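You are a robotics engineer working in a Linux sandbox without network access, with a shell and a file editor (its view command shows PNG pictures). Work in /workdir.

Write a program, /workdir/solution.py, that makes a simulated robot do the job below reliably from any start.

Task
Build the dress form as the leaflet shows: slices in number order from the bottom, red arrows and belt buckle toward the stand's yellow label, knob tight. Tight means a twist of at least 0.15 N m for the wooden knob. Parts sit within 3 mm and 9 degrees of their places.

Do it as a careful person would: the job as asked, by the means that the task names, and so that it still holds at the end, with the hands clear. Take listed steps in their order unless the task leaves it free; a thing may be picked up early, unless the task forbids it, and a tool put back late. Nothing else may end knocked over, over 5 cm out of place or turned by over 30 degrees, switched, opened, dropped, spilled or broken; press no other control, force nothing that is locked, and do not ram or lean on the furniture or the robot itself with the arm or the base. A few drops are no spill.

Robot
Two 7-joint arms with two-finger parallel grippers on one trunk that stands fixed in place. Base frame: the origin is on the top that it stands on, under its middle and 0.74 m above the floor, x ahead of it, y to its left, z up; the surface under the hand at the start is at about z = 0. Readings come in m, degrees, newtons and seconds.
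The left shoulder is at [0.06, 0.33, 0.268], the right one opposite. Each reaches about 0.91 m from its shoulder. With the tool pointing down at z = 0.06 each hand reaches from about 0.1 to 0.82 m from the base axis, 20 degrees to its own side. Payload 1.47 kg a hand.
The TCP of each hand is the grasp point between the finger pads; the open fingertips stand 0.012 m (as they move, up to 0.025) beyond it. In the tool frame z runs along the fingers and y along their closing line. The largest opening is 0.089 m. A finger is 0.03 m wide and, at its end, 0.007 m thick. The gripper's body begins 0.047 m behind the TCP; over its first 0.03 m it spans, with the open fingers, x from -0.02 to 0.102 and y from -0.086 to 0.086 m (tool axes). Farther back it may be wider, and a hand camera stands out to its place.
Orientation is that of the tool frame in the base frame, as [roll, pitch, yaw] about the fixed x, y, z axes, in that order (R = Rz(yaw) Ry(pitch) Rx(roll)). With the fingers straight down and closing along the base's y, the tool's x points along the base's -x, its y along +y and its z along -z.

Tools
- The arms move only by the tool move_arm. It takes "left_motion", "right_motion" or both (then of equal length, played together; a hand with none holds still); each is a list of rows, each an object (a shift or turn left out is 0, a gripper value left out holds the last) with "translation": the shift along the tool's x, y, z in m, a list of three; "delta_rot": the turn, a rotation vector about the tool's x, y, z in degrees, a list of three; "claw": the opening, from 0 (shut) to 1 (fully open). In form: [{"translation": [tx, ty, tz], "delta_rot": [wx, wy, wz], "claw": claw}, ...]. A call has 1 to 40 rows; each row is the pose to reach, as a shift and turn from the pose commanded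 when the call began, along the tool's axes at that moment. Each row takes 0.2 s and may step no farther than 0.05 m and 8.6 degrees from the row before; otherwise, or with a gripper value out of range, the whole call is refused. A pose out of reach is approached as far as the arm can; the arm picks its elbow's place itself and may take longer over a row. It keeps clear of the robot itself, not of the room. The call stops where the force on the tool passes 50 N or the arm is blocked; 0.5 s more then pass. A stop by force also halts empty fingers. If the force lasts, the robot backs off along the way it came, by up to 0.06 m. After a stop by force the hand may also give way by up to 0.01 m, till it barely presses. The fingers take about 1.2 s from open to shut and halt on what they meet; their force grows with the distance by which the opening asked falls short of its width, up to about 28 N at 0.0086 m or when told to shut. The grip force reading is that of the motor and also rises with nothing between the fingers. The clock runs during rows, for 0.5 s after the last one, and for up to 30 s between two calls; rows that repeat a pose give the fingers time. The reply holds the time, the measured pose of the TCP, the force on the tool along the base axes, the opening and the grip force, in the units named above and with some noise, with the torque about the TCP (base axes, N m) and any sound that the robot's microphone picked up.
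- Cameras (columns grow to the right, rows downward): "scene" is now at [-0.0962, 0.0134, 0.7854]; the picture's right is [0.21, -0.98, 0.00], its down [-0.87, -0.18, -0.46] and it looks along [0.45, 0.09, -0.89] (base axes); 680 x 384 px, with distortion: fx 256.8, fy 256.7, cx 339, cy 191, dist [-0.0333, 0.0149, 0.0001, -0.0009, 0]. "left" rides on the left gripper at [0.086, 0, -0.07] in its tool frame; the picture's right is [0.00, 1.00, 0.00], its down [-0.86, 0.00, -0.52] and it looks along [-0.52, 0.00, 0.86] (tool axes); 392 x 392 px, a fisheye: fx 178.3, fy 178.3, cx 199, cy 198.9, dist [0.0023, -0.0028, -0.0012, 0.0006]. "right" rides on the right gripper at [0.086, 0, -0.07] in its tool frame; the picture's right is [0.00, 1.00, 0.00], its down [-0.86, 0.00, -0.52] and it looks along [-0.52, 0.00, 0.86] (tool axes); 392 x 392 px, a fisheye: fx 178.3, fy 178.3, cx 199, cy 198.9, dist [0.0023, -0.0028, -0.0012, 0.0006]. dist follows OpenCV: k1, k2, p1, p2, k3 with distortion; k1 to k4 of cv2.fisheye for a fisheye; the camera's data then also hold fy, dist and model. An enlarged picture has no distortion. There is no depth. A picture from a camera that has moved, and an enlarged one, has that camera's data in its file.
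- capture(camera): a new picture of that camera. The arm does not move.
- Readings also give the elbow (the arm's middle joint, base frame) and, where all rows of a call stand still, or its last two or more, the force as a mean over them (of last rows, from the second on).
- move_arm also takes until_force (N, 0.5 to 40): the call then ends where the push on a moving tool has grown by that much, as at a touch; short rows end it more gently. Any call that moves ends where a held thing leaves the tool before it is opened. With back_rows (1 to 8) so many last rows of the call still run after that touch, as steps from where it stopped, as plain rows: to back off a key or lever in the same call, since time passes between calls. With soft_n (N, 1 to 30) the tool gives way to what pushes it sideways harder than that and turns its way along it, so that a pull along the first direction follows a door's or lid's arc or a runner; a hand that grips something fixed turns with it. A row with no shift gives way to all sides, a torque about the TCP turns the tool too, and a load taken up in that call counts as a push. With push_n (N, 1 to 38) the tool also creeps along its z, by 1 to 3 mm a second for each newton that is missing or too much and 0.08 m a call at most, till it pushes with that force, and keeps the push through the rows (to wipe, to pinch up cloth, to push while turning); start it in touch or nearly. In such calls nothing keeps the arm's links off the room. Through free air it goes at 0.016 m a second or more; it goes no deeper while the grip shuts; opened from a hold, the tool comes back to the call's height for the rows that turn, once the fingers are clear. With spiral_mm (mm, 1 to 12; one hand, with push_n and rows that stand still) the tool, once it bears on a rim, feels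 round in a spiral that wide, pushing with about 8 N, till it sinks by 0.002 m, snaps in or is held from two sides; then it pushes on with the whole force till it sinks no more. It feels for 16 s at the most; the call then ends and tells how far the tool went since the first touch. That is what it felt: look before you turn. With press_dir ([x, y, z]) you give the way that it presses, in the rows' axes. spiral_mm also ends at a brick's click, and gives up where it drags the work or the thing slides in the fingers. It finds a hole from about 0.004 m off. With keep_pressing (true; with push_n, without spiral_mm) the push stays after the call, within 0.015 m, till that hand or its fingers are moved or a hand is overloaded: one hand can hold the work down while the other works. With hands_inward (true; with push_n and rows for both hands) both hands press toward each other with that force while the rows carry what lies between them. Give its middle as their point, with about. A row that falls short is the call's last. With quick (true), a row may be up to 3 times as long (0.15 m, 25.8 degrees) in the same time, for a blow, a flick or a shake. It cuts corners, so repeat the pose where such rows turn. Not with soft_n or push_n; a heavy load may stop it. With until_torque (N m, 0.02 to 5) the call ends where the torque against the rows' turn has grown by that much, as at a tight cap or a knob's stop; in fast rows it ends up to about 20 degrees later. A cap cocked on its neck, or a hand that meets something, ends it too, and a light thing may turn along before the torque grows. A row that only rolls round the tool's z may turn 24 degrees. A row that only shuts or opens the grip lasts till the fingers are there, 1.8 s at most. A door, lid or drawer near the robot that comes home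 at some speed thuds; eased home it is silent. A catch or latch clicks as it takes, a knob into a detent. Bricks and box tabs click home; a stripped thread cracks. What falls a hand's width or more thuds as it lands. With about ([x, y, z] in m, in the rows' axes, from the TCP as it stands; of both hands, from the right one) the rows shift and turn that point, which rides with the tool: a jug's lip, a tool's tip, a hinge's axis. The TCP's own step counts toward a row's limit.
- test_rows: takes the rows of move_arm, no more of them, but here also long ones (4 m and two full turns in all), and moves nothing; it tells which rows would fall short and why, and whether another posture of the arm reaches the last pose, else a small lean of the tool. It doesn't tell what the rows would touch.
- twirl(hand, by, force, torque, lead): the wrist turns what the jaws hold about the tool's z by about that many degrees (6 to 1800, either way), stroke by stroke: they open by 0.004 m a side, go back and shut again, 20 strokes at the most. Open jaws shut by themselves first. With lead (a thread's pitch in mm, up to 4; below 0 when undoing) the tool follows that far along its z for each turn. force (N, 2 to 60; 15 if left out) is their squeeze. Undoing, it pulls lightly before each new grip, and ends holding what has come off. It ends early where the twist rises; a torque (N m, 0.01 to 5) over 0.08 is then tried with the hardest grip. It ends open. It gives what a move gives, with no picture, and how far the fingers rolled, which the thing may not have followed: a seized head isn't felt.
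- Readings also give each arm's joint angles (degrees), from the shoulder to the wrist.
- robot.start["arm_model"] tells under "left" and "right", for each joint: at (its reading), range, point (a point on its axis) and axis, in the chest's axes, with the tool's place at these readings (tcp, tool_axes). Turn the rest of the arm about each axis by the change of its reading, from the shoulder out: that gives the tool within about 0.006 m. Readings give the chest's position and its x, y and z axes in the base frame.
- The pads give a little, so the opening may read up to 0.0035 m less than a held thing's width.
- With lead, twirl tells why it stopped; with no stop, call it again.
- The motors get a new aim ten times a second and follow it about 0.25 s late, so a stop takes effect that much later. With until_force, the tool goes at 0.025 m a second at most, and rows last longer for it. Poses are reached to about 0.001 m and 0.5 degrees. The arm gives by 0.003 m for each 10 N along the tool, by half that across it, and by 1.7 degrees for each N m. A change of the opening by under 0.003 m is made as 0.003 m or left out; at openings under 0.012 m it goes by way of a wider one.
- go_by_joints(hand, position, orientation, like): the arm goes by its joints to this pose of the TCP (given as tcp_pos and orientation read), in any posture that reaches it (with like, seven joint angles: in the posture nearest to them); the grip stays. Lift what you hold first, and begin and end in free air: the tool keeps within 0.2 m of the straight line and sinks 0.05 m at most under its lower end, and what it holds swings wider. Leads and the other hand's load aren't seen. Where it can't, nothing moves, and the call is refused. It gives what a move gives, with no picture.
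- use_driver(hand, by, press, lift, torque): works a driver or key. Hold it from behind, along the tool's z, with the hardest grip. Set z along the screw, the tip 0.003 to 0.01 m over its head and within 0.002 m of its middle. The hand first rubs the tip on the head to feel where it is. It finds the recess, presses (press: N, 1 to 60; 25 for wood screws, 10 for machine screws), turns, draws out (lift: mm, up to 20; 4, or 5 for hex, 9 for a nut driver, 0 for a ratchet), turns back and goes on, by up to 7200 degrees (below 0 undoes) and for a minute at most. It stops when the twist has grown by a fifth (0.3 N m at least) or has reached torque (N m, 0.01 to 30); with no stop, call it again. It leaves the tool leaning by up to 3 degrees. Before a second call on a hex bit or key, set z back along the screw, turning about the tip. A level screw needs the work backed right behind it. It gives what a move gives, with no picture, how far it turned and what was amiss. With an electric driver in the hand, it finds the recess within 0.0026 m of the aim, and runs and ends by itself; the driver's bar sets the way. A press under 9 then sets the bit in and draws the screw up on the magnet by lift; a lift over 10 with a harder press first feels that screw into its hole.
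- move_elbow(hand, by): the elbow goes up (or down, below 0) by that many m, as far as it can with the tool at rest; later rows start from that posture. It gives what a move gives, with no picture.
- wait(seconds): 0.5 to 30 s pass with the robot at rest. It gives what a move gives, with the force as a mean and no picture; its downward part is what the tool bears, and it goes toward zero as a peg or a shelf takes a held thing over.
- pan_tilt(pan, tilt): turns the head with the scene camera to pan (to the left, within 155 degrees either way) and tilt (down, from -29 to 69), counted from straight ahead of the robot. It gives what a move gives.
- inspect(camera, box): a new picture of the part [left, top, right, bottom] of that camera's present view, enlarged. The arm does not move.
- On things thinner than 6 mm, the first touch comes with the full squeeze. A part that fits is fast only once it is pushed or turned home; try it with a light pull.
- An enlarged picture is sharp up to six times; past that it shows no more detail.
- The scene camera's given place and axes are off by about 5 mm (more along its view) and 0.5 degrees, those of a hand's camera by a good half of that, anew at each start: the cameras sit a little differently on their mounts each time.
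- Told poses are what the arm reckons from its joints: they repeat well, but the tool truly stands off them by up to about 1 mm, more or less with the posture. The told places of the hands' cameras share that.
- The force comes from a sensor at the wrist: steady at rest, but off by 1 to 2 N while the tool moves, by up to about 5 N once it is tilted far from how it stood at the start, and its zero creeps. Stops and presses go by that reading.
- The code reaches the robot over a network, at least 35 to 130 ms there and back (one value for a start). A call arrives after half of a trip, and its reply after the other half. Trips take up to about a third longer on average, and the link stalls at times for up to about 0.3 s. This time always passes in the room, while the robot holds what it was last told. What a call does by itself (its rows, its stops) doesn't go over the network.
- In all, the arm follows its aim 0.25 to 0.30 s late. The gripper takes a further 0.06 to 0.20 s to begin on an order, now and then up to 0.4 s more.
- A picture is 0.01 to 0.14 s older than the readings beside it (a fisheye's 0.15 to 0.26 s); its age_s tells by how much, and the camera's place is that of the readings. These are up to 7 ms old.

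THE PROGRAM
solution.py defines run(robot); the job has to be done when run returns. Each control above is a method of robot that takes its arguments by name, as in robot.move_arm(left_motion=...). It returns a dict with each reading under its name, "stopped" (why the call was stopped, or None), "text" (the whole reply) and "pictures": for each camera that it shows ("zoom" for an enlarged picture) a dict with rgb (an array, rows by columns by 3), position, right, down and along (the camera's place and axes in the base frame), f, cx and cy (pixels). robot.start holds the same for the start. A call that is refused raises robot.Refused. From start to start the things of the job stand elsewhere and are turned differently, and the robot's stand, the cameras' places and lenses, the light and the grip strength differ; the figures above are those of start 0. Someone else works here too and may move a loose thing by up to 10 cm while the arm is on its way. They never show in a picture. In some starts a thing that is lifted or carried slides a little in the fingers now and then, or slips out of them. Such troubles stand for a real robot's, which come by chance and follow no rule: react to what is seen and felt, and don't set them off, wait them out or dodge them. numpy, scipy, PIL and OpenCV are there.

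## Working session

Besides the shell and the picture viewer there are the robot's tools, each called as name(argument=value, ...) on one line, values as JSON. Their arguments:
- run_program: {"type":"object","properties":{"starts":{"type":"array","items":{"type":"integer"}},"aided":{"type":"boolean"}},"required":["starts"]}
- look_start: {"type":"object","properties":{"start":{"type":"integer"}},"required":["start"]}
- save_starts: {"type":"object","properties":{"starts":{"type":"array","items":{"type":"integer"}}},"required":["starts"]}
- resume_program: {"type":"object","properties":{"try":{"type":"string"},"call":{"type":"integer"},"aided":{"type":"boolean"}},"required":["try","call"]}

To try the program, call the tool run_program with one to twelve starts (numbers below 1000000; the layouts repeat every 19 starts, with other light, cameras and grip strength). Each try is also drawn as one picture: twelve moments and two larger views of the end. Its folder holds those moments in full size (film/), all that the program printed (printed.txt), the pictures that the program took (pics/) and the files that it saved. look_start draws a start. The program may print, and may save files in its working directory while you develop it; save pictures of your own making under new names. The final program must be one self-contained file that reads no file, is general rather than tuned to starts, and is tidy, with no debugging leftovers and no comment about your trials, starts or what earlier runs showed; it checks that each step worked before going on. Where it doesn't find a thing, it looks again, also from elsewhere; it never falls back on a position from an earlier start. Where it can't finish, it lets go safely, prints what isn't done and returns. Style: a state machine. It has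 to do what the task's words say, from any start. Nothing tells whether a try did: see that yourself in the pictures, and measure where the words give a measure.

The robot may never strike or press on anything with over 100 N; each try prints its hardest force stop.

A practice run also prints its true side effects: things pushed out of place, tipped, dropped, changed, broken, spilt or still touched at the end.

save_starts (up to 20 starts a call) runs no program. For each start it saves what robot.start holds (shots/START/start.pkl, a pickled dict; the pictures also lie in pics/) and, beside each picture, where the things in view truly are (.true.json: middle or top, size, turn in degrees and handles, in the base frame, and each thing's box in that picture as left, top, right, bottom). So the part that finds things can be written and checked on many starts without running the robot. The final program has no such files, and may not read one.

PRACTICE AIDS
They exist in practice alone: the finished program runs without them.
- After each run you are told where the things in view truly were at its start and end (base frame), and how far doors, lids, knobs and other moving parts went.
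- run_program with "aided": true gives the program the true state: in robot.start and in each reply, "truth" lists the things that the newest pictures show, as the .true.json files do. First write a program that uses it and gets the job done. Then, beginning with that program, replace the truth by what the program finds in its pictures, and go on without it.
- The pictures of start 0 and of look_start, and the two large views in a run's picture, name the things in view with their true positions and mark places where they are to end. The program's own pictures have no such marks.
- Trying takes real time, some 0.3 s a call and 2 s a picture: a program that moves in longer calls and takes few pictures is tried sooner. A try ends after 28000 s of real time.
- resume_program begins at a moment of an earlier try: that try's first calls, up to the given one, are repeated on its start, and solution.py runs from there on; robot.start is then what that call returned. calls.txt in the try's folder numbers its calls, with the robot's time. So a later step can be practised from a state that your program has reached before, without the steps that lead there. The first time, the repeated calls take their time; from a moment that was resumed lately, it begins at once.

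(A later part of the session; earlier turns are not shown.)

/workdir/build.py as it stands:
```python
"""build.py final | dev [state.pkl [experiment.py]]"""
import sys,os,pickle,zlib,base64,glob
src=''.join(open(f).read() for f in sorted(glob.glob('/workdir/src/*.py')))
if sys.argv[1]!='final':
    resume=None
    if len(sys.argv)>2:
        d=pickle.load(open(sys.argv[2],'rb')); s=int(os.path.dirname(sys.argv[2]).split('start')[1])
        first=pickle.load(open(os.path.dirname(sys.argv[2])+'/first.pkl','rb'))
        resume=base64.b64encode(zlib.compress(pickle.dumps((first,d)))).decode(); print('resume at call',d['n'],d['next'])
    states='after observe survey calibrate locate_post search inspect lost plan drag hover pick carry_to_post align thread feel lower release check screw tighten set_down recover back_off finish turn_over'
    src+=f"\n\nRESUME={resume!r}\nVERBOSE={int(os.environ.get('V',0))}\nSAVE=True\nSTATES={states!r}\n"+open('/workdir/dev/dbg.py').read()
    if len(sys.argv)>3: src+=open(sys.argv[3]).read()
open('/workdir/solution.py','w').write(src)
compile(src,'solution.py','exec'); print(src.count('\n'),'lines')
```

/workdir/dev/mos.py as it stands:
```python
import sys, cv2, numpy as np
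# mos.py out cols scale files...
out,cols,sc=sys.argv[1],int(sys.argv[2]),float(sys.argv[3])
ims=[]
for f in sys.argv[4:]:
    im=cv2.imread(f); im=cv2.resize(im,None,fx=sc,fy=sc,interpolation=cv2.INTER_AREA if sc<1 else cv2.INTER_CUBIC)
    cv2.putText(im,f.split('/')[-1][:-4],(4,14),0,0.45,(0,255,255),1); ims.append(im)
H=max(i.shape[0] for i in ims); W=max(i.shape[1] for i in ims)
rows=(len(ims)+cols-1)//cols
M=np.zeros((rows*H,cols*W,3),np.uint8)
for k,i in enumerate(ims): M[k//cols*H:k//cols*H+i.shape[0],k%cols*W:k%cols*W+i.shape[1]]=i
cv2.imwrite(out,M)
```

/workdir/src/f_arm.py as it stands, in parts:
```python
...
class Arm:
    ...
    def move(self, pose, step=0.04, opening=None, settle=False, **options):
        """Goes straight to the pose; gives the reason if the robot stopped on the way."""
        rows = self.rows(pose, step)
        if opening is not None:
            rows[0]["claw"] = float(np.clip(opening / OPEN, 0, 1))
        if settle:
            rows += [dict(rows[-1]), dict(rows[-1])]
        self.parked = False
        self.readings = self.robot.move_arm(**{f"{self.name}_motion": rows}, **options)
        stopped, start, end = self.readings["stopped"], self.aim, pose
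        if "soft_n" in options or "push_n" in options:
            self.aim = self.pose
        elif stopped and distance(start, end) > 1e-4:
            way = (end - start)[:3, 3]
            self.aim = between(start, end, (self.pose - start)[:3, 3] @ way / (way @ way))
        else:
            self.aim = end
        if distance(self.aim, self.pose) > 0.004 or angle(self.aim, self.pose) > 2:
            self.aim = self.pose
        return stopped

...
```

```bash
cd /workdir && sed -e 's/stopped in row \([0-9]*\).*/STOP row \1/' -e "s/move_arm //" runs/013_start14/printed.txt | sed -n '30,215p' | grep -v '^\[.*\(hover\|release\|pick\|carry\|check\|thread\)' | grep -v observe | cut -c1-150
```

```text
   #42 calibrate slice 3 q0.98 [ 346.2 -209.1    6.1] y-85.1 t0.3 moved [ 0.6 -1.4  0.1] [ 0.3 -0.1  0.3] ERR [0.2 1.2 0.1] y-0 t0
   correction [-1.  -1.1  0.1]
[69s #42] locate_post slice 1 a0
   #48 locate_post stand q0.59 [335.7  21.5   6. ] y-90.5 t0.0 moved [-1.8  0.2 -0. ] [-0.   0.  -1.2] ERR [-0.3  1.5 -0. ] y-0 t0
[82s #48] plan slice 1 a0
   grip right lean 38 head -84
   final [ 346.4 -104.3    6.8] y-81.1 t0.0 q0.84 ERR [0.4 1.  0.8] y-0 t0
   #55 right {'until_force': 6} F[0.2, 0.0, 0.5] w0.0729  
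   width 0.0568 expected 0.0566
   #62 measure_load slice 1 q0.70 [335.3  21.2 288.8] y-90.5 t0.4 moved [-0.1 -0.6 -0.4] [ 0.1 -0.2 -0.2] ERR [-0.7  1.2  0.8] y-0 t0
   #64 right {'until_force': 7} F[0.1, -0.2, 0.3] w0.0568 load [335.8  21.6 239.4] y-90.4 t0.1 
   #65 right {'soft_n': 2} F[0.1, -0.5, 0.2] w0.0568 load [336.   21.6  62.5] y-90.4 t0.1 
   #66 right {'until_force': 5} F[0.2, 0.2, 0.7] w0.0568 load [335.8  21.8  56.8] y-90.4 t0.1 STOP row 5
   #70 check slice 1 q0.72 [336.1  21.4  56.6] y-90.1 t0.1 moved [0.1 0.4 0.6] [-0.   0.   0.4] ERR [0.1 0.4 0.6] y-0 t0
[119s #70] plan slice 2 a0
   grip left lean 38 head 79
   final [441.1 145.5   6.3] y-103.5 t0.0 q0.92 ERR [ 0.6 -0.1  0.3] y0 t0
   #77 left {'until_force': 6} F[0.6, 1.4, -0.2] w0.0741  
   width 0.0575 expected 0.0576
   #84 measure_load slice 2 q0.73 [337.1  19.8 288.6] y-89.0 t0.5 moved [0.5 0.  0.1] [0.3 0.4 0.1] ERR [0.6 0.7 0.6] y1 t0
   #86 left {'until_force': 7} F[-0.4, 1.8, -1.4] w0.0575 load [336.7  20.5 251.7] y-89.1 t0.3 STOP row 10
   #87 left {'soft_n': 2} F[-0.7, 1.6, -0.5] w0.0575 load [336.7  20.4  82.4] y-89.0 t0.3 
   #88 left {'until_force': 5} F[-0.2, 1.6, 0.0] w0.0575 load [336.8  20.2  74.6] y-89.1 t0.2 STOP row 6
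   #92 check slice 2 q0.83 [336.6  19.4  73.7] y-89.3 t0.0 moved [ 0.2  0.7 -0.3] [-0.  0.  0.] ERR [ 0.1 -0.6 -0.3] y1 t0
[156s #92] plan slice 3 a0
   grip right lean 38 head -85
   final [ 346.5 -209.5    6.4] y-85.0 t0.0 q0.78 ERR [0.5 0.7 0.4] y-0 t0
   #99 right {'until_force': 6} F[0.0, -0.2, 0.4] w0.0725  
   width 0.0557 expected 0.0566
   #106 measure_load slice 3 q0.79 [334.4  21.5 288.5] y-90.5 t0.3 moved [ 0.3 -0.5 -0.4] [-0.2 -0.4 -0.2] ERR [-0.6  1.5  0.5] y-1 t0
   #108 right {'until_force': 7} F[1.1, -0.1, 0.5] w0.0557 load [335.6  21.7 239.8] y-90.5 t0.1 
   #109 right {'soft_n': 2} F[-0.2, -0.4, -0.4] w0.0557 load [335.5  21.7  98.4] y-90.4 t0.1 
   #110 right {'until_force': 5} F[-0.1, -0.3, 1.1] w0.0557 load [335.7  21.6  92.1] y-90.4 t0.1 STOP row 5
   #114 check slice 3 q0.73 [335.8  21.4  92.5] y-90.3 t0.1 moved [-0.1 -1.   0.5] [0.  0.1 0.1] ERR [-0.2  1.4  0.5] y-0 t0
[194s #114] plan slice 4 a0
   grip right lean 35 head -76
   final [260.  221.2   6.5] y100.5 t0.0 q0.79 ERR [0.1 0.8 0.5] y-0 t0
   #121 right {'until_force': 6} F[-0.1, 0.0, 0.3] w0.0676  
   width 0.0513 expected 0.0516
   REFUSED go_by_joints it found no way there; nothing moved
   TROUBLE the right arm cannot go there: it found no way there; nothing moved
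[213s #125] recover slice 4 a1
[215s #127] set_down slice 4 a1
   #131 right {'until_force': 4} F[0.1, -0.1, 0.8] w0.0513 load [ 254.5 -282.5    6.1] y119.6 t0.4 STOP row 11
[228s #134] inspect slice 4 a2
[238s #138] plan slice 4 a2
   grip right lean 38 head -60
   final [ 252.4 -282.8    5.5] y120.1 t0.0 q0.80 ERR [-0.3  0.2 -0.5] y0 t0
   #145 right {'until_force': 6} F[0.0, 0.1, 0.5] w0.0681  
   width 0.0508 expected 0.0516
   #152 measure_load slice 4 q0.64 [336.   21.5 289.4] y-90.5 t0.7 moved [-0.3 -0.   0.2] [-0.7 -0.   0. ] ERR [ 0.1 -1.5  0.4] y-0 t1
   #154 right {'until_force': 7} F[-0.8, -0.7, -0.7] w0.0504 load [335.9  21.8 252.2] y-90.5 t0.1 STOP row 11
   #155 right {'soft_n': 2} F[-0.6, -0.2, 0.1] w0.0513 load [336.   22.3 116.8] y-90.8 t0.8 
   #156 right {'until_force': 5} F[-1.3, -1.1, 2.6] w0.0513 load [335.9  22.2 107.8] y-90.7 t0.8 
   #160 check slice 4 q0.78 [335.7  20.5 109.8] y-89.8 t0.1 moved [ 0.9 -0.1 -0.2] [0.  0.1 0.7] ERR [-0.3  0.5 -0.2] y0 t0
[278s #160] plan slice 5 a0
   grip right lean 38 head 45
   final [ 266.9 -146.3    6.8] y41.5 t0.0 q0.91 ERR [0.9 1.7 0.8] y-0 t0
   #167 right {'until_force': 6} F[-0.5, 0.0, -0.1] w0.0547  
   width 0.0389 expected 0.039
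   #174 measure_load slice 5 q0.77 [335.6  21.6 289. ] y-90.5 t0.3 moved [-0.2 -0.4 -0.2] [ 0.2 -0.4  0. ] ERR [-0.4 -0.4  1. ] y1 t0
   #176 right {'until_force': 7} F[-0.4, -2.3, -0.6] w0.0389 load [336.2  19.9 253.2] y-90.5 t0.4 STOP row 10
   #177 right {'soft_n': 2} F[2.6, -2.0, 1.4] w0.0389 load [335.8  20.8 136.3] y-90.5 t0.6 
   #178 right {'until_force': 5} F[0.7, 0.0, 1.9] w0.0389 load [336.   20.9 127.2] y-90.3 t0.6 STOP row 6
   #182 check slice 5 q0.78 [336.5  20.9 129. ] y-90.3 t0.0 moved [-0.5  0.8  1. ] [-0.  -0.   0.2] ERR [ 0.5 -0.1  1. ] y-0 t0
[314s #182] inspect belt a0
[323s #186] plan belt a0
   grip left lean 38 head 81
   final [432.7 290.6   5.9] y-98.6 t0.0 q0.90 ERR [ 0.7  0.6 -0.1] y0 t0
   #191 left {'until_force': 6} F[0.4, 0.9, -0.2] w0.0676  
   width 0.0508 expected 0.0512
   #198 measure_load belt q0.55 [337.1  20.4 288.3] y-89.4 t0.5 moved [-0.1  0.3  0.7] [0.  0.6 0.1] ERR [0.1 1.4 0.3] y1 t0
   #201 left {'until_force': 7} F[0.0, 1.1, 0.1] w0.0508 load [336.6  18.9 146.2] y-89.4 t0.1 STOP row 4
   #202 left {'soft_n': 2} F[-3.5, 2.3, 15.9] w0.0513 load [337.4  17.1 144.1] y-89.4 t0.7 
   #203 left {'until_force': 5} F[0.1, 1.0, -0.4] w0.0513 load [336.6  18.3 143.1] y-89.6 t0.3 STOP row 3
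   #204 left {'soft_n': 2} F[-1.1, 1.9, 3.9] w0.0513 load [336.3  19.3 137.9] y-89.0 t0.1 
   #205 left {'until_force': 5} F[0.0, 1.3, 0.3] w0.0513 load [336.3  19.1 137.9] y-89.0 t0.1 STOP row 3
   #206 left {'until_force': 5} F[-0.4, 1.1, 0.5] w0.0513 load [336.3  19.1 137.8] y-89.0 t0.1 STOP row 3
   TROUBLE belt does not go down
[352s #206] recover belt a1
   #208 left {'soft_n': 3} F[0.2, 1.0, -0.5] w0.0513 load [336.1  18.2 288.5] y-89.1 t0.2 
[356s #208] set_down belt a1
   #213 left {'until_force': 4} F[0.1, 1.1, -0.2] w0.0513 load [ 252.  -282.5   12.3] y-90.4 t0.2 STOP row 8
[369s #216] inspect belt a2
[382s #221] plan belt a2
   grip right lean 38 head 88
   final [ 253.4 -279.8    5.7] y-92.4 t0.0 q0.91 ERR [ 1.4  1.2 -0.3] y-0 t0
   #228 right {'until_force': 6} F[-0.6, -0.1, -0.1] w0.0667  
   width 0.0508 expected 0.0512
   #235 measure_load belt q0.56 [336.8  20.6 289.7] y-90.7 t0.4 moved [0.3 0.5 0.6] [ 0.   0.2 -0.2] ERR [ 0.8  0.6 -0.3] y-1 t0
   #238 right {'until_force': 7} F[-0.7, -0.4, 1.1] w0.0508 load [336.3  21.7 128.6] y-90.7 t0.1 STOP row 9
   #242 check belt q0.55 [336.5  21.5 127.7] y-89.9 t0.0 moved [-0.6  0.1 -0.3] [-0.  -0.   0.5] ERR [ 1.5  0.5 -0.3] y0 t0
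[418s #242] plan slice 6 a0
   grip right lean 38 head -58
   final [209.2 107.5   6.4] y-58.0 t0.0 q0.95 ERR [0.3 0.9 0.4] y0 t0
   #249 right {'until_force': 6} F[0.3, -0.1, 0.5] w0.0649  
   width 0.0488 expected 0.0486
   #256 measure_load slice 6 q0.75 [335.8  21.  289.5] y-90.3 t0.3 moved [ 0.  -0.6  0.2] [ 0.2 -0.   0. ] ERR [-0.3  1.   0.5] y-0 t0
   #258 right {'until_force': 7} F[0.0, 0.2, 0.1] w0.0488 load [336.3  21.1 239.1] y-90.7 t0.0 
   #259 right {'soft_n': 2} F[0.3, 0.8, 0.1] w0.0488 load [336.1  21.1 152.9] y-90.5 t0.1 
   #260 right {'until_force': 5} F[-0.3, -0.1, 1.0] w0.0488 load [336.2  21.4 146.7] y-90.6 t0.0 STOP row 5
   #264 check slice 6 q0.75 [336.1  21.2 146.5] y-90.8 t0.1 moved [-0.2 -0.3  0.5] [-0.   0.1 -0.3] ERR [0.1 1.2 0.5] y-1 t0
[452s #264] plan slice 7 a0
   grip right lean 38 head -106
   final [ 441.5 -209.5    6.5] y-104.3 t0.0 q0.96 ERR [0.6 0.5 0.5] y-0 t0
   #269 right {'until_force': 6} F[-0.2, 0.0, 0.5] w0.0736  
   width 0.0575 expected 0.0576
   #276 measure_load slice 7 q0.79 [336.   21.2 288.5] y-90.3 t0.3 moved [-0.1 -0.4 -0.2] [ 0.1 -0.4  0.2] ERR [-0.   0.3  0.5] y-0 t0
   #278 right {'until_force': 7} F[-0.5, -1.0, -0.6] w0.0575 load [336.6  20.7 252.8] y-90.4 t0.3 STOP row 10
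   #279 right {'soft_n': 2} F[0.2, 0.2, 0.0] w0.0575 load [336.2  20.6 170.7] y-90.4 t0.1 
   #280 right {'until_force': 5} F[0.0, 0.1, 1.3] w0.0575 load [336.7  20.7 164.7] y-90.4 t0.1 STOP row 5
   #284 check slice 7 q0.83 [336.2  21.4 164.6] y-90.3 t0.1 moved [-0.2  0.1  0.6] [-0.   0.1  0.2] ERR [0.2 0.4 0.6] y-0 t0
[483s #284] plan slice 8 a0
   grip left lean 28 head -82
```

```bash
cd /workdir && grep -n -A3 'search' runs/013_start1/printed.txt | head -12; sed -n 40,100p runs/013_start1/calls.txt | grep inspect | awk '{print $1}' | tr '\n' ' '; python dev/mos.py view/a.png 6 0.7 $(for n in $(sed -n 44,100p runs/013_start1/calls.txt | grep inspect | awk '{print $1}'); do ls runs/013_start1/pics/$(printf %03d $((n+2)))_zoom.png runs/013_start1/pics/$(printf %03d $((n)))_zoom.png 2>/dev/null | head -1; done | head -12); ls runs/013_start1/pics | head -70 | grep png | tr '\n' ' '
```

```text
36:[80s #48] search slice 1 a0
37-   TROUBLE slice 1 is not to be found
38-[185s #100] recover slice 1 a1
39-[188s #102] survey slice 1 a1
--
56:[193s #115] search slice 1 a1
57-   TROUBLE slice 1 is not to be found
58-[296s #165] recover slice 1 a2
59-[298s #167] survey slice 1 a2
--
76:[303s #180] search slice 1 a2
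77-   TROUBLE slice 1 is not to be found
42 46 48 52 56 61 65 69 73 77 81 85 90 95 100 000_left.png 000_right.png 000_scene.png 008_zoom.png 009_zoom.png 010_zoom.png 011_zoom.png 012_zoom.png 013_zoom.png 014_zoom.png 015_zoom.png 016_zoom.png 017_zoom.png 021_zoom.png 024_zoom.png 026_zoom.png 029_zoom.png 031_zoom.png 036_zoom.png 041_zoom.png 044_zoom.png 046_zoom.png 051_zoom.png 056_zoom.png 059_zoom.png 064_zoom.png 069_zoom.png 076_zoom.png 081_zoom.png 086_zoom.png 091_zoom.png 096_zoom.png 101_zoom.png 105_zoom.png 111_zoom.png 
```

```bash
cd /workdir; wc -l src/*.py dev/dbg.py build.py; cat src/a_head.py src/b_shapes.py src/c_view.py
```

```text
   99 src/a_head.py
   87 src/b_shapes.py
  119 src/c_view.py
  131 src/d_find.py
  156 src/e_room.py
  179 src/f_arm.py
   85 src/g_bench.py
   99 src/h_grips.py
  441 src/i_job.py
  101 dev/dbg.py
   14 build.py
 1511 total
"""Builds the dress form of the leaflet: slices, belt, neck, choker and knob on the stand's post.

Lengths are in metres and angles in degrees. A pose is a 4 x 4 matrix. A part's frame has its
origin under the middle of its hole, z up, and its arrow or buckle toward -y.
"""
from dataclasses import dataclass
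from itertools import product

import cv2
import numpy as np
from scipy import ndimage
from scipy.spatial.transform import Rotation

# ---------------------------------------------------------------------------------- poses

UP = np.array([0.0, 0.0, 1.0])
norm = np.linalg.norm
inv = np.linalg.inv


def turn(axis, degrees):
    return Rotation.from_euler(axis, degrees, degrees=True).as_matrix()


def frame(position=(0, 0, 0), rotation=np.eye(3)):
    pose = np.eye(4)
    pose[:3, :3], pose[:3, 3] = rotation, position
    return pose


def level(position, yaw):
    return frame(position, turn("z", yaw))


def twist(vector):
    """The pose of a shift (three values) and a rotation vector in radians (three more)."""
    return frame(vector[:3], Rotation.from_rotvec(vector[3:6]).as_matrix())


def rotation_vector(pose):
    return Rotation.from_matrix(pose[..., :3, :3]).as_rotvec()


def carry(pose, points):
    return np.asarray(points, float) @ pose[:3, :3].T + pose[:3, 3]


def shifted(pose, offset):
    return frame(offset) @ pose


def at_height(pose, z):
    return shifted(pose, UP * (z - pose[2, 3]))


def between(start, end, share):
    swing = Rotation.from_rotvec(share * rotation_vector(inv(start) @ end)).as_matrix()
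    return frame(start[:3, 3] + share * (end - start)[:3, 3], start[:3, :3] @ swing)


def distance(a, b):
    return norm((a - b)[:3, 3])


def angle(a, b):
    return np.degrees(norm(rotation_vector(inv(a) @ b)))


def stations(path, step=0.05, degrees=15):
    """The path's poses, with others in between so that none is far from the next."""
    poses = [path[0]]
    for last, pose in zip(path, path[1:]):
        count = max(1, int(np.ceil(max(distance(last, pose) / step, angle(last, pose) / degrees))))
        poses += [between(last, pose, k / count) for k in range(1, count + 1)]
    return poses


def yaw_of(pose):
    return np.degrees(np.arctan2(pose[1, 0] - pose[0, 1], pose[0, 0] + pose[1, 1]))


def tilt_of(pose):
    return np.degrees(np.arccos(np.clip(pose[2, 2], -1, 1)))


def wrap(degrees, period=360):
    return (degrees + period / 2) % period - period / 2


def hand_axes(heading, lean):
    """Fingers down, the camera toward `heading`, and the wrist leaning to the camera's side."""
    return turn("z", heading) @ turn("y", lean) @ np.diag([1.0, -1.0, -1.0])


def camera_pose(picture):
    axes = np.transpose([picture["right"], picture["down"], picture["along"]])
    return frame(picture["position"], Rotation.from_matrix(axes).as_matrix())


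# ---------------------------------------------------------------------------------- the parts

SLICE_HEIGHT = 0.018
BOARD_HEIGHT = 0.006
POST_HEIGHT = 0.263
POST_RADIUS = 0.007


def oval(half_length, front, back, z, power=2.3):
    """A superellipse round the hole that reaches `front` toward -y and `back` toward +y."""
    around = np.linspace(0, 2 * np.pi, 48, endpoint=False)
    x, y = (np.sign(v) * abs(v) ** (2 / power) for v in (np.cos(around), np.sin(around)))
    return np.column_stack([half_length * x, (back + front) / 2 * y + (back - front) / 2, np.full(48, z)])


def circle(radius, z):
    return oval(radius, radius, radius, z, 2)


def oblong(half_length, half_width, z, y=0.0):
    return np.array([(i * half_length, y + j * half_width, z) for i in (-1, 1) for j in (-1, 1)])


@dataclass(eq=False)
class Shape:
    """`outlines` are convex sets of points, each with the tone that is stronger inside than outside.

    `seat` is the height of the part's place above the stand's foot, and `symmetry` the smallest
    turn about its axis that leaves it the same.
    """
    name: str
    body: np.ndarray
    outlines: list
    seat: float = 0.0
    symmetry: int = 360
    number: int = 0

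    @property
    def middle(self):
        return (self.body.min(0) + self.body.max(0)) / 2

    @property
    def size(self):
        return np.ptp(self.body, axis=0)


# Half length, front and back of each slice's top; most slices begin as the one under them ends.
TOPS = {1: (0.0438, 0.0263, 0.0303), 2: (0.0428, 0.0253, 0.0313), 3: (0.0388, 0.0238, 0.0278),
        4: (0.0328, 0.0233, 0.0233), 5: (0.0285, 0.0195, 0.0195), 6: (0.0343, 0.0253, 0.0233),
        7: (0.0383, 0.0328, 0.0248), 8: (0.0408, 0.0278, 0.0238), 9: (0.0448, 0.0203, 0.0203),
        10: (0.0238, 0.0173, 0.0173)}
BOTTOMS = {**{number + 1: top for number, top in TOPS.items()},
           1: (0.0413, 0.0253, 0.0273), 5: TOPS[5], 6: (0.0318, 0.0225, 0.0225)}


def block(name, top, others, seat, **more):
    """A wooden part with a slot for the post."""
    slot = oblong(0.00725, 0.00375, top[0, 2])
    return Shape(name, np.vstack([top, *others]), [(top, "wood"), (slot, "dark")], seat, **more)


def ring(name, outer, wall, height, tone, seat, power=2.3, **more):
    top, inner = oval(*outer, height, power), oval(*np.subtract(outer, wall), height, power)
    body = np.vstack([top, oval(*outer, 0, power)])
    return Shape(name, body, [(body, tone), (top, "wood"), (inner, "hollow")], seat, **more)


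def plain(name, faces, tone, **more):
    return Shape(name, np.vstack(faces), [(np.vstack(faces), tone)], **more)


SLICES = [block(f"slice {number}", oval(*top, SLICE_HEIGHT), [oval(*BOTTOMS[number], 0)],
                0.032 + SLICE_HEIGHT * number, number=number) for number, top in TOPS.items()]
BELT = ring("belt", (0.0336, 0.0246, 0.0246), 0.004, 0.012, "brown", SLICES[4].seat)
NECK = block("neck", oval(0.0125, 0.012, 0.012, 0.02), [oval(0.0125, 0.012, 0.012, 0)], 0.23, symmetry=180)
CHOKER = ring("choker", (0.0174,) * 3, 0.0035, 0.009, "gold", NECK.seat, power=2, symmetry=0)
KNOB = plain("knob", [circle(0.012, 0), circle(0.0131, 0.017), circle(0.0133, 0.0255), circle(0.0116, 0.0275),
                      circle(0.004, 0.031)], "brown", seat=0.25, symmetry=0)
ORDER = [*SLICES[:5], BELT, *SLICES[5:], NECK, CHOKER, KNOB]

LABEL = oblong(0.0237, 0.0114, 0.0156, -0.0405)
FOOT = np.vstack([circle(0.0598, 0), circle(0.0585, 0.013)])
STAND = Shape("stand", FOOT, [(LABEL, "gold"), (FOOT, "dark")])
BOARD = plain("board", [oblong(0.35, 0.14, BOARD_HEIGHT)], "dark")
LEAFLET = plain("leaflet", [oblong(0.21, 0, 0), oblong(0.21, 0, 0.265, 0.153)], "light")


# ---------------------------------------------------------------------------------- pictures

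MOUNT_SPREAD = (0.003, 0.003, 0.005, 0.006, 0.006, 0.006)
LYING_LOOSE = (0.01, 0.01, 0.004, 0.15, 0.15, 0.3)
LYING_FLAT = (0.01, 0.01, 1e-5, 1e-4, 1e-4, 0.3)
IN_THE_FINGERS = (0.0015, 0.0015, 0.0015, 0.04, 0.06, 0.03)
ON_THE_POST = (0.002, 0.002, 0.002, 0.01, 0.01, 0.1)


class View:
    """An enlarged picture, which is free of distortion, as maps of the tones that mark the parts."""

    def __init__(self, picture, eye):
        self.told, self.eye = camera_pose(picture), eye
        self.focal, self.centre = picture["f"], np.array([picture["cx"], picture["cy"]])
        red, green, blue = cv2.split(cv2.GaussianBlur(picture["rgb"] / eye.cast, (0, 0), 0.8).astype(np.float32))
        self.height, self.width = red.shape
        self.tones = {"wood": (red + green - 2 * blue) / 200, "hollow": (2 * blue - red - green) / 200,
                      "light": (red + green) / 300, "dark": -(red + green) / 300,
                      "brown": 2 * np.log((red + 10) / (green + 10)), "gold": np.log((green + 10) / (blue + 10))}

    @property
    def pose(self):
        return self.told @ self.eye.correction

    def project(self, points, pose=None):
        seen = carry(inv(self.pose if pose is None else pose), points)
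        return self.focal * seen[..., :2] / np.maximum(seen[..., 2:], 0.01) + self.centre

    def on_plane(self, pixels, plane):
        """Where the pixels' rays meet the xy plane of a pose, in that pose's frame."""
        camera = inv(plane) @ self.pose
        rays = np.insert((np.asarray(pixels) - self.centre) / self.focal, 2, 1, axis=-1) @ camera[:3, :3].T
        return camera[:3, 3] - rays * camera[2, 3] / rays[..., 2:]

    def holds(self, pixels, margin=0):
        return ((pixels >= margin) & (pixels <= np.array([self.width, self.height]) - 1 - margin)).all(-1)

    def sample(self, tone, pixels):
        return ndimage.map_coordinates(self.tones[tone], [pixels[..., 1], pixels[..., 0]], order=1, mode="nearest")

    def pixel_size(self, position):
        return carry(inv(self.pose), position)[2] / self.focal

    def edges(self, points, pose, tone, reach):
        """Searches across a convex outline for its edge.

        Gives points of the outline in the part's frame, the outline's normals in the picture, the
        pixels at which the tone falls most, and by how much it does.
        """
        pixels = self.project(carry(pose, points))
        hull = cv2.convexHull(pixels.astype(np.float32), returnPoints=False)[:, 0]
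        first, second = hull, np.roll(hull, -1)
        sides = pixels[second] - pixels[first]
        lengths = np.maximum(norm(sides, axis=1), 1e-6)
        count = 72 if len(points) > 8 else 28
        along = (np.arange(count) + 0.5) * lengths.sum() / count
        side = np.searchsorted(np.cumsum(lengths), along)
        share = ((np.cumsum(lengths)[side] - along) / lengths[side])[:, None]
        spots = share * points[first[side]] + (1 - share) * points[second[side]]
        normals = (sides / lengths[:, None])[side] @ np.array([[0, -1], [1, 0]])
        reach = max(2.5, reach / self.pixel_size(pose[:3, 3]))
        blur = max(0.7, 0.0003 / self.pixel_size(pose[:3, 3]))
        steps = np.arange(-reach - 3 * blur, reach + 3 * blur, 0.5)
        origins = self.project(carry(pose, spots))
        profiles = self.sample(tone, origins[:, None] + steps[:, None] * normals[:, None])
        falls = -ndimage.gaussian_filter1d(profiles, 2 * blur, order=1) * 8 * blur
        best = np.where(abs(steps) <= reach, falls * (1 - 0.3 * (steps / reach) ** 2), -np.inf).argmax(1)
        before, peak, after = (falls[np.arange(count), best + k] for k in (-1, 0, 1))
        bend = np.minimum(before + after - 2 * peak, -1e-9)
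        found = origins + (steps[best] + np.clip(0.25 * (before - after) / bend, -0.5, 0.5))[:, None] * normals
        return spots, normals, found, np.where(self.holds(found, 2), peak, 0)


def outline_misses(shape, views, pose, reach):
    """Finds the shape's edges near this pose; gives a function for how far other poses miss them."""
    found = [(view, *view.edges(points, pose, tone, reach)) for view in views for points, tone in shape.outlines]
    weights = np.concatenate([fall > max(0.04, 0.3 * np.percentile(fall, 75)) for *_, fall in found])

    def misses(other, correction=np.eye(4)):
        return np.concatenate([((view.project(carry(other, spots), view.pose @ correction) - pixels) * normals).sum(1)
                               * view.pixel_size(pose[:3, 3]) for view, spots, normals, pixels, _ in found])

    return misses, weights


def refine(shape, views, pose, spread, reaches=(0.004, 0.002, 0.001), eye=None):
    """Fits the shape's pose to its edges; gives the pose and the share of the edges that agree.

    `spread` tells how far each of the six coordinates may be off (m, radians). With `eye`, that
    camera's place on its mount is fitted too.
    """
    spread = np.array([*spread, *(MOUNT_SPREAD if eye else ())])
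    start, mount, total = pose, eye.correction if eye else None, np.zeros(len(spread))
    middle = frame(shape.middle)

    def moved(change):
        return start @ middle @ twist(change[:6] * spread[:6]) @ inv(middle)

    for reach in reaches:
        misses, weights = outline_misses(shape, views, pose, reach)

        def residuals(change):
            correction = inv(eye.correction) @ mount @ twist(change[6:] * spread[6:]) if eye else np.eye(4)
            return misses(moved(change), correction)

        for _ in range(3):
            miss = residuals(total)
            slopes = np.transpose([(residuals(total + 0.01 * unit) - miss) / 0.01 for unit in np.eye(len(total))])
            trust = weights / (1 + (3 * miss / reach) ** 2) ** 2 / (0.0005 + 0.2 * reach) ** 2
            total -= np.linalg.solve(slopes.T * trust @ slopes + np.eye(len(total)), slopes.T * trust @ miss + total)
        pose = moved(total)
        if eye:
            eye.correction = mount @ twist(total[6:] * spread[6:])
    misses, weights = outline_misses(shape, views, pose, 0.002)
    tolerance = max(0.0005, views[0].pixel_size(pose[:3, 3]))
    return pose, np.mean(weights & (abs(misses(pose)) < tolerance))
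```

```bash
cd /workdir; cat src/d_find.py src/e_room.py
```

```text
# ---------------------------------------------------------------------------------- finding things

def glyph(number):
    """The number as it is printed on a slice, in pixels of 0.5 mm."""
    sheet = np.zeros((200, 300), np.uint8)
    cv2.putText(sheet, str(number), (30, 150), cv2.FONT_HERSHEY_SIMPLEX, 5, 255, 18 if number < 10 else 20)
    x, y, width, height = cv2.boundingRect(sheet)
    size = {1: (10, 23), 10: (22, 15)}.get(number, (16, 23))
    small = cv2.resize(sheet[y:y + height, x:x + width], size, interpolation=cv2.INTER_AREA)
    pads = [((whole - part) // 2, (whole - part + 1) // 2) for whole, part in zip((27, 24), small.shape)]
    return cv2.GaussianBlur(np.pad(small, pads).astype(np.float32), (0, 0), 1)


GLYPHS = {number: glyph(number) for number in TOPS}


def number_match(view, shape, pose):
    """How well the print beside the slot matches the slice's number, up to 1."""
    x, y = np.meshgrid(np.arange(-14.5, 15) * 0.0005, np.arange(16, -17, -1) * 0.0005)
    spots = np.dstack([x - shape.outlines[0][0][:, 0].max() / 2 - 0.003, y, np.full(x.shape, SLICE_HEIGHT)])
    patch = view.sample("dark", view.project(carry(pose, spots)))
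    patch[spots[..., 0] > -0.0085] = np.percentile(patch, 25)
    return cv2.matchTemplate(patch, GLYPHS[shape.number], cv2.TM_CCOEFF_NORMED).max()


def buckle_gold(views, pose):
    """How golden the belt is where its buckle should be."""
    spots = carry(pose, [(x, -y, z) for x in (-0.003, 0, 0.003) for y in (0.0255, 0.0265) for z in (0.004, 0.007, 0.01)])
    return max(np.percentile(view.sample("gold", view.project(spots)), 80) for view in views)


def patches(view, mask, z):
    """For each patch of the mask: its outline, and the middle, size and yaw of its box at height z."""
    mask = cv2.morphologyEx(mask.astype(np.uint8), cv2.MORPH_OPEN, np.ones((2, 2), np.uint8))
    mask = cv2.morphologyEx(mask, cv2.MORPH_CLOSE, np.ones((3, 3), np.uint8))
    for contour in cv2.findContours(mask, cv2.RETR_EXTERNAL, cv2.CHAIN_APPROX_NONE)[0]:
        hull = cv2.convexHull(contour)[:, 0]
        if len(hull) < 4 or not view.holds(hull, 1).all():
            continue
        points = view.on_plane(hull, frame((0, 0, z)))[:, :2]
        moments = cv2.moments(1000 * points.astype(np.float32))
        if 200 < moments["m00"] < 8000:
            yaw = np.degrees(np.arctan2(2 * moments["mu11"], moments["mu20"] - moments["mu02"])) / 2
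            middle = np.array([moments["m10"], moments["m01"]]) / moments["m00"] / 1000
            yield contour, middle, np.ptp(points @ turn("z", yaw)[:2, :2], axis=0), yaw


def resting(shape, middle, yaw, roll=0):
    """The pose of a part that lies about there, upright or rolled onto its side."""
    height = 0.004 + shape.size[1 if roll % 180 else 2] / 2
    return level((*middle, height), yaw) @ frame(rotation=turn("x", roll)) @ frame(-shape.middle)


def guesses(view):
    """For each patch of a part's colour, the shapes and rough poses that might explain it."""
    wood, brown, gold = (view.tones[tone] for tone in ("wood", "brown", "gold"))
    red = (brown > 1.0) & (wood > 0.15)
    tan = (gold > 0.1) & (gold < 0.55) & (brown > -0.25) & (wood > 0.16)
    for contour, middle, (length, width), yaw in patches(view, tan | red, 0.022):
        inside = cv2.fillConvexPoly(np.zeros(red.shape, np.uint8), cv2.convexHull(contour), 1) > 0
        rows, columns = np.nonzero(red & inside)
        if len(rows) >= 4 and 0.04 < length < 0.11:
            arrow = view.on_plane((np.median(columns), np.median(rows)), frame((0, 0, 0.022)))[:2] - middle
            facing = np.degrees(np.arctan2(arrow[1], arrow[0])) + 90
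            yield [(shape, resting(shape, middle, facing)) for shape in SLICES
                   if 0.75 < 2 * TOPS[shape.number][0] / length < 1.3]
        elif len(rows) < 4 and length < 0.055 and width > 0.017:
            rows, columns = np.nonzero(inside & (wood > 0.8 * np.percentile(wood[inside], 90)))
            top = view.on_plane((columns.mean(), rows.mean()), frame((0, 0, 0.023)))[:2]
            yield [(NECK, resting(NECK, top, heading)) for heading in range(0, 180, 45)]
    for _, middle, (length, width), yaw in patches(view, (gold > 0.55) & (brown < 0.8), 0.014):
        if 0.028 < length < 0.06:
            yield [(CHOKER, resting(CHOKER, middle, 0))] + [
                (STAND, level((*middle, BOARD_HEIGHT), heading) @ frame(LABEL.mean(0) * (0, -1, 0)))
                for heading in (yaw, yaw + 180) if width < 0.03]
    for _, middle, (length, width), yaw in patches(view, (brown > 0.42) & (gold < 0.55) & (wood < 0.7), 0.014):
        if 0.055 < length < 0.095 and width > 0.035:
            yield [(BELT, resting(BELT, middle, yaw + heading)) for heading in (0, -25, 25)]
        elif 0.02 < length < 0.06 and width > 0.018:
            yield knob_guesses(middle)


def knob_guesses(middle):
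    return [(KNOB, resting(KNOB, middle, 0))] + [(KNOB, resting(KNOB, middle, yaw, 85)) for yaw in range(0, 360, 45)]


@dataclass
class Sighting:
    shape: Shape
    pose: np.ndarray
    score: float

    @property
    def place(self):
        return carry(self.pose, self.shape.middle)

    @property
    def sure(self):
        return self.score > {STAND: 0.3, KNOB: 0.42, BELT: 0.45, NECK: 0.72}.get(self.shape, 0.58)


def fit(shape, views, pose):
    """The sighting of a part that rests near this pose. A slice scores by its number too."""
    spread = {KNOB: (0.005, 0.005, 0.005, 0.05, 0.3, 0.05), STAND: LYING_FLAT}.get(shape, LYING_LOOSE)
    pose, score = refine(shape, views, pose, spread, (0.007, 0.004, 0.002, 0.001))
    if shape.number:
        score = min(1, score / 0.8) * max(number_match(view, shape, pose) for view in views)
    if shape is BELT:
        pose = max((pose, pose @ level((0, 0, 0), 180)), key=lambda way: buckle_gold(views, way))
    return Sighting(shape, pose, score)


def find_parts(view):
    sightings = [max((fit(shape, [view], pose) for shape, pose in options), key=lambda sighting: sighting.score)
                 for options in guesses(view) if options]
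    return [sighting for sighting in sightings if sighting.sure]


def find_sheet(view, shape, xs, ys):
    """The pose of a large oblong that faces the robot, by the contrast along its edges."""
    (corners, tone), = shape.outlines
    corners = np.unique(corners, axis=0)[[0, 1, 3, 2]]
    edge = np.vstack([np.linspace(a, b, 20, endpoint=False) for a, b in zip(corners, np.roll(corners, -1, 0))])
    rim = 0.012 * (edge - shape.middle) / shape.size.max() * 2
    places = np.array([(x, y, 0) for x in xs for y in ys])
    inner, outer = (view.sample(tone, view.project(places[:, None] + (edge + side * rim) @ turn("z", -90).T))
                    for side in (-1, 1))
    best = places[np.clip(inner - outer, -0.1, 0.1).sum(1).argmax()]
    return refine(shape, [view], level(best, -90), (0.01, 0.01, 1e-5, 1e-4, 1e-4, 0.03), (0.015, 0.008))[0]


# ---------------------------------------------------------------------------------- keeping clear

OPEN = 0.089
FINGER_HALF_WIDTH = 0.015
TRAVEL_HEIGHT = 0.38


def fingertip(opening):
    """How far the fingertips stand beyond the TCP; they advance as they close."""
    return np.interp(opening, [0.025, 0.04, 0.055, 0.07, OPEN], [0.0248, 0.0238, 0.0217, 0.018, 0.012])


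def hand_balls(*openings):
    """Balls (x, y, z, radius) in the tool frame that outline the hand at these openings."""
    balls = [(0.094, 0, -0.084, 0.018), (0.06, 0, -0.11, 0.012), (-0.044, 0, -0.103, 0.02),
             (0, 0, -0.15, 0.045), (0, 0, -0.19, 0.05), (0, 0, -0.25, 0.055), (-0.057, 0, -0.085, 0),
             (-0.02, 0, -0.047, 0), (-0.005, 0, -0.047, 0), (0.01, 0, -0.047, 0), (0.03, 0, -0.047, 0)]
    for side in (-1, 1):
        balls += [(0.101, side * 0.013, -0.0665, 0.002), (0.113, side * 0.013, -0.087, 0.002),
                  (-0.057, side * 0.018, -0.085, 0), (-0.057, side * 0.018, -0.122, 0),
                  (0.005, side * 0.024, -0.075, 0.03), (0.003, side * 0.02, -0.115, 0.037)]
        for opening in openings:
            tip, inner = fingertip(opening), opening / 2
            balls += [(x, side * (inner + y), tip - z, 0.0005) for y in (0, 0.007)
                      for x in (-FINGER_HALF_WIDTH, 0, FINGER_HALF_WIDTH) for z in (0, 0.015, 0.03)]
            balls += [(0, side * (inner + 0.007), tip - 0.019, 0.009),
                      (0, side * (inner + 0.01), tip - 0.046, 0.015),
                      (0, side * (inner + 0.031), tip - 0.075, 0.015)]
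    return np.array(balls, float)


class Room:
    """What the arms must not touch: upright prisms with rounded ends, and convex solids."""

    def __init__(self):
        self.prisms = []
        self.solids = []
        self.add_solid([(UP, (0, 0, 0))])
        self.add_prism((0, 0), 0.055, 0.05)
        self.add_prism((-0.01, 0), 0.045, 1.0)
        for y in (-0.33, 0.33):
            self.add_prism((0.06, y), 0.068, 0.2)
            self.add_prism((0.06, y), 0.105, 0.36, bottom=0.16)

    def add_prism(self, middle, radius, top, bottom=-1.0, yaw=0.0, half_length=0.0):
        along = np.radians(yaw)
        self.prisms.append((*middle[:2], np.cos(along), np.sin(along), half_length, radius, bottom, top))

    def add_solid(self, faces):
        """Each face is an outward normal and a point on the face."""
        normals = np.array([np.divide(normal, norm(normal)) for normal, _ in faces])
        self.solids.append((normals, (normals * [point for _, point in faces]).sum(1)))

    def add_part(self, shape, pose, margin, headroom):
        body = carry(pose, shape.body)
        length, width = np.ptp(body @ turn("z", yaw_of(pose)), axis=0)[:2]
        if tilt_of(pose) > 45:
            width = length = norm(shape.size[1:])
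        self.add_prism(carry(pose, shape.middle), width / 2 + margin, body[:, 2].max() + headroom,
                       yaw=yaw_of(pose), half_length=max(length - width, 0) / 2)

    def gap(self, points, radii):
        """The smallest gap left by balls with these middles (..., balls, 3)."""
        x, y, cos, sin, half_length, radius, bottom, top = np.array(self.prisms).T
        dx, dy, z = points[..., 0, None] - x, points[..., 1, None] - y, points[..., 2, None]
        beside = np.hypot(np.maximum(abs(dx * cos + dy * sin) - half_length, 0), dy * cos - dx * sin) - radius
        beyond = np.maximum(z - top, bottom - z)
        gaps = np.where((beside > 0) & (beyond > 0), np.hypot(beside, beyond), np.maximum(beside, beyond)).min(-1)
        for normals, offsets in self.solids:
            gaps = np.minimum(gaps, (points @ normals.T - offsets).max(-1))
        return (gaps - radii).min(-1)

    def hand_gap(self, path, balls):
        """The smallest gap that the hand leaves on its way along the poses."""
        return self.gap(np.array([carry(pose, balls[:, :3]) for pose in stations(path, 0.015, 5)]), balls[:, 3]).min()


class Chain:
    """The kinematics of one arm, for many postures at once."""

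    LINK_RADII = np.array([0.09, 0.07, 0.07, 0.07, 0.065, 0.06])

    def __init__(self, model, chest):
        self.rest = np.array(model["at"])
        self.low, self.high = np.array(model["range"]).T
        self.points = carry(chest, model["point"])
        axes = np.array(model["axis"]) @ chest[:3, :3].T
        self.axes = axes / norm(axes, axis=1)[:, None]
        self.tool = chest @ frame(model["tcp"], Rotation.from_matrix(np.transpose(model["tool_axes"])).as_matrix())
        self.shoulder = self.points[0]
        self.side = np.sign(self.shoulder[1])
        self.skew = np.array([np.cross(np.eye(3), axis) for axis in self.axes])

    def forward(self, postures):
        """The tool's pose, and a point and the axis of each joint."""
        turned = np.radians(postures - self.rest)[..., None, None]
        joints = np.eye(3) + np.sin(turned) * self.skew + (1 - np.cos(turned)) * (self.skew @ self.skew)
        moved = np.tile(np.eye(4), (len(postures), 1, 1))
        points, axes = np.zeros((2, len(postures), 7, 3))
        for j in range(7):
            points[:, j] = moved[:, :3, :3] @ self.points[j] + moved[:, :3, 3]
            axes[:, j] = moved[:, :3, :3] @ self.axes[j]
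            moved[:, :3, :3] = moved[:, :3, :3] @ joints[:, j]
            moved[:, :3, 3] = points[:, j] - moved[:, :3, :3] @ self.points[j]
        return moved @ self.tool, points, axes

    def solve(self, pose, postures):
        """The postures nearest to the given ones that reach the pose, and which of them do."""
        for _ in range(25):
            tools, points, axes = self.forward(postures)
            miss = np.hstack([pose[:3, 3] - tools[:, :3, 3], 0.25 * rotation_vector(pose @ inv(tools))])
            if abs(miss).max() < 2e-4:
                break
            slopes = np.concatenate([np.cross(axes, tools[:, None, :3, 3] - points), 0.25 * axes], 2)
            square = slopes.transpose(0, 2, 1) @ slopes + 1e-4 * np.eye(6)
            step = (slopes @ np.linalg.solve(square, miss[..., None]))[..., 0]
            postures = postures + np.degrees(step) / np.maximum(1, abs(step).max(1) / 0.4)[:, None]
        return postures, norm(miss, axis=1) < 1e-3

    def bearing(self, position):
        """The direction of a place as seen from the shoulder."""
        return np.degrees(np.arctan2(position[1] - self.shoulder[1], position[0] - self.shoulder[0]))

    def postures(self, pose):
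        bearing = -self.side * self.bearing(carry(pose, (0, 0, -0.15)))
        heading = -self.side * np.degrees(np.arctan2(pose[1, 0], pose[0, 0]))
        seeds = [(bearing + swivel, lift, -0.7 * swivel, 110, 0, 80, wrap(bearing - heading))
                 for swivel in range(-75, 76, 15) for lift in (-30, 30)]
        postures, reached = self.solve(pose, np.array(seeds, float))
        postures[:, ::2] = wrap(postures[:, ::2])
        return postures[reached]

    def slack(self, postures):
        """Degrees left to the nearest joint limit or to a stretched wrist."""
        to_limit = np.minimum(postures - self.low, self.high - postures).min(-1)
        return np.minimum(to_limit, postures[..., 5])

    def links(self, postures):
        """Middles of balls along the elbow and forearm; LINK_RADII are their radii."""
        _, points, axes = self.forward(postures)
        forearm = -self.side * axes[:, 4]
        return np.stack([points[:, 3]] + [points[:, 4] - back * forearm for back in (0.32, 0.24, 0.16, 0.08, 0)], 1)

    def rate(self, postures, path, room):
        """How well each posture can follow the path of poses from its first one; -inf if it cannot."""
        slack, gap, elbow = np.full((3, len(postures)), np.inf)
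        for pose in stations(path, 0.07, 20):
            postures, reached = self.solve(pose, postures)
            links = self.links(postures)
            slack = np.minimum(slack, np.where(reached, self.slack(postures), -1))
            gap = np.minimum(gap, room.gap(links, self.LINK_RADII))
            elbow = np.minimum(elbow, links[:, 0, 2])
        score = elbow + 0.006 * np.minimum(slack, 25) + np.minimum(gap, 0.03)
        return np.where((slack > 6) & (gap > 0) & (elbow > 0.38), score, -np.inf)
```

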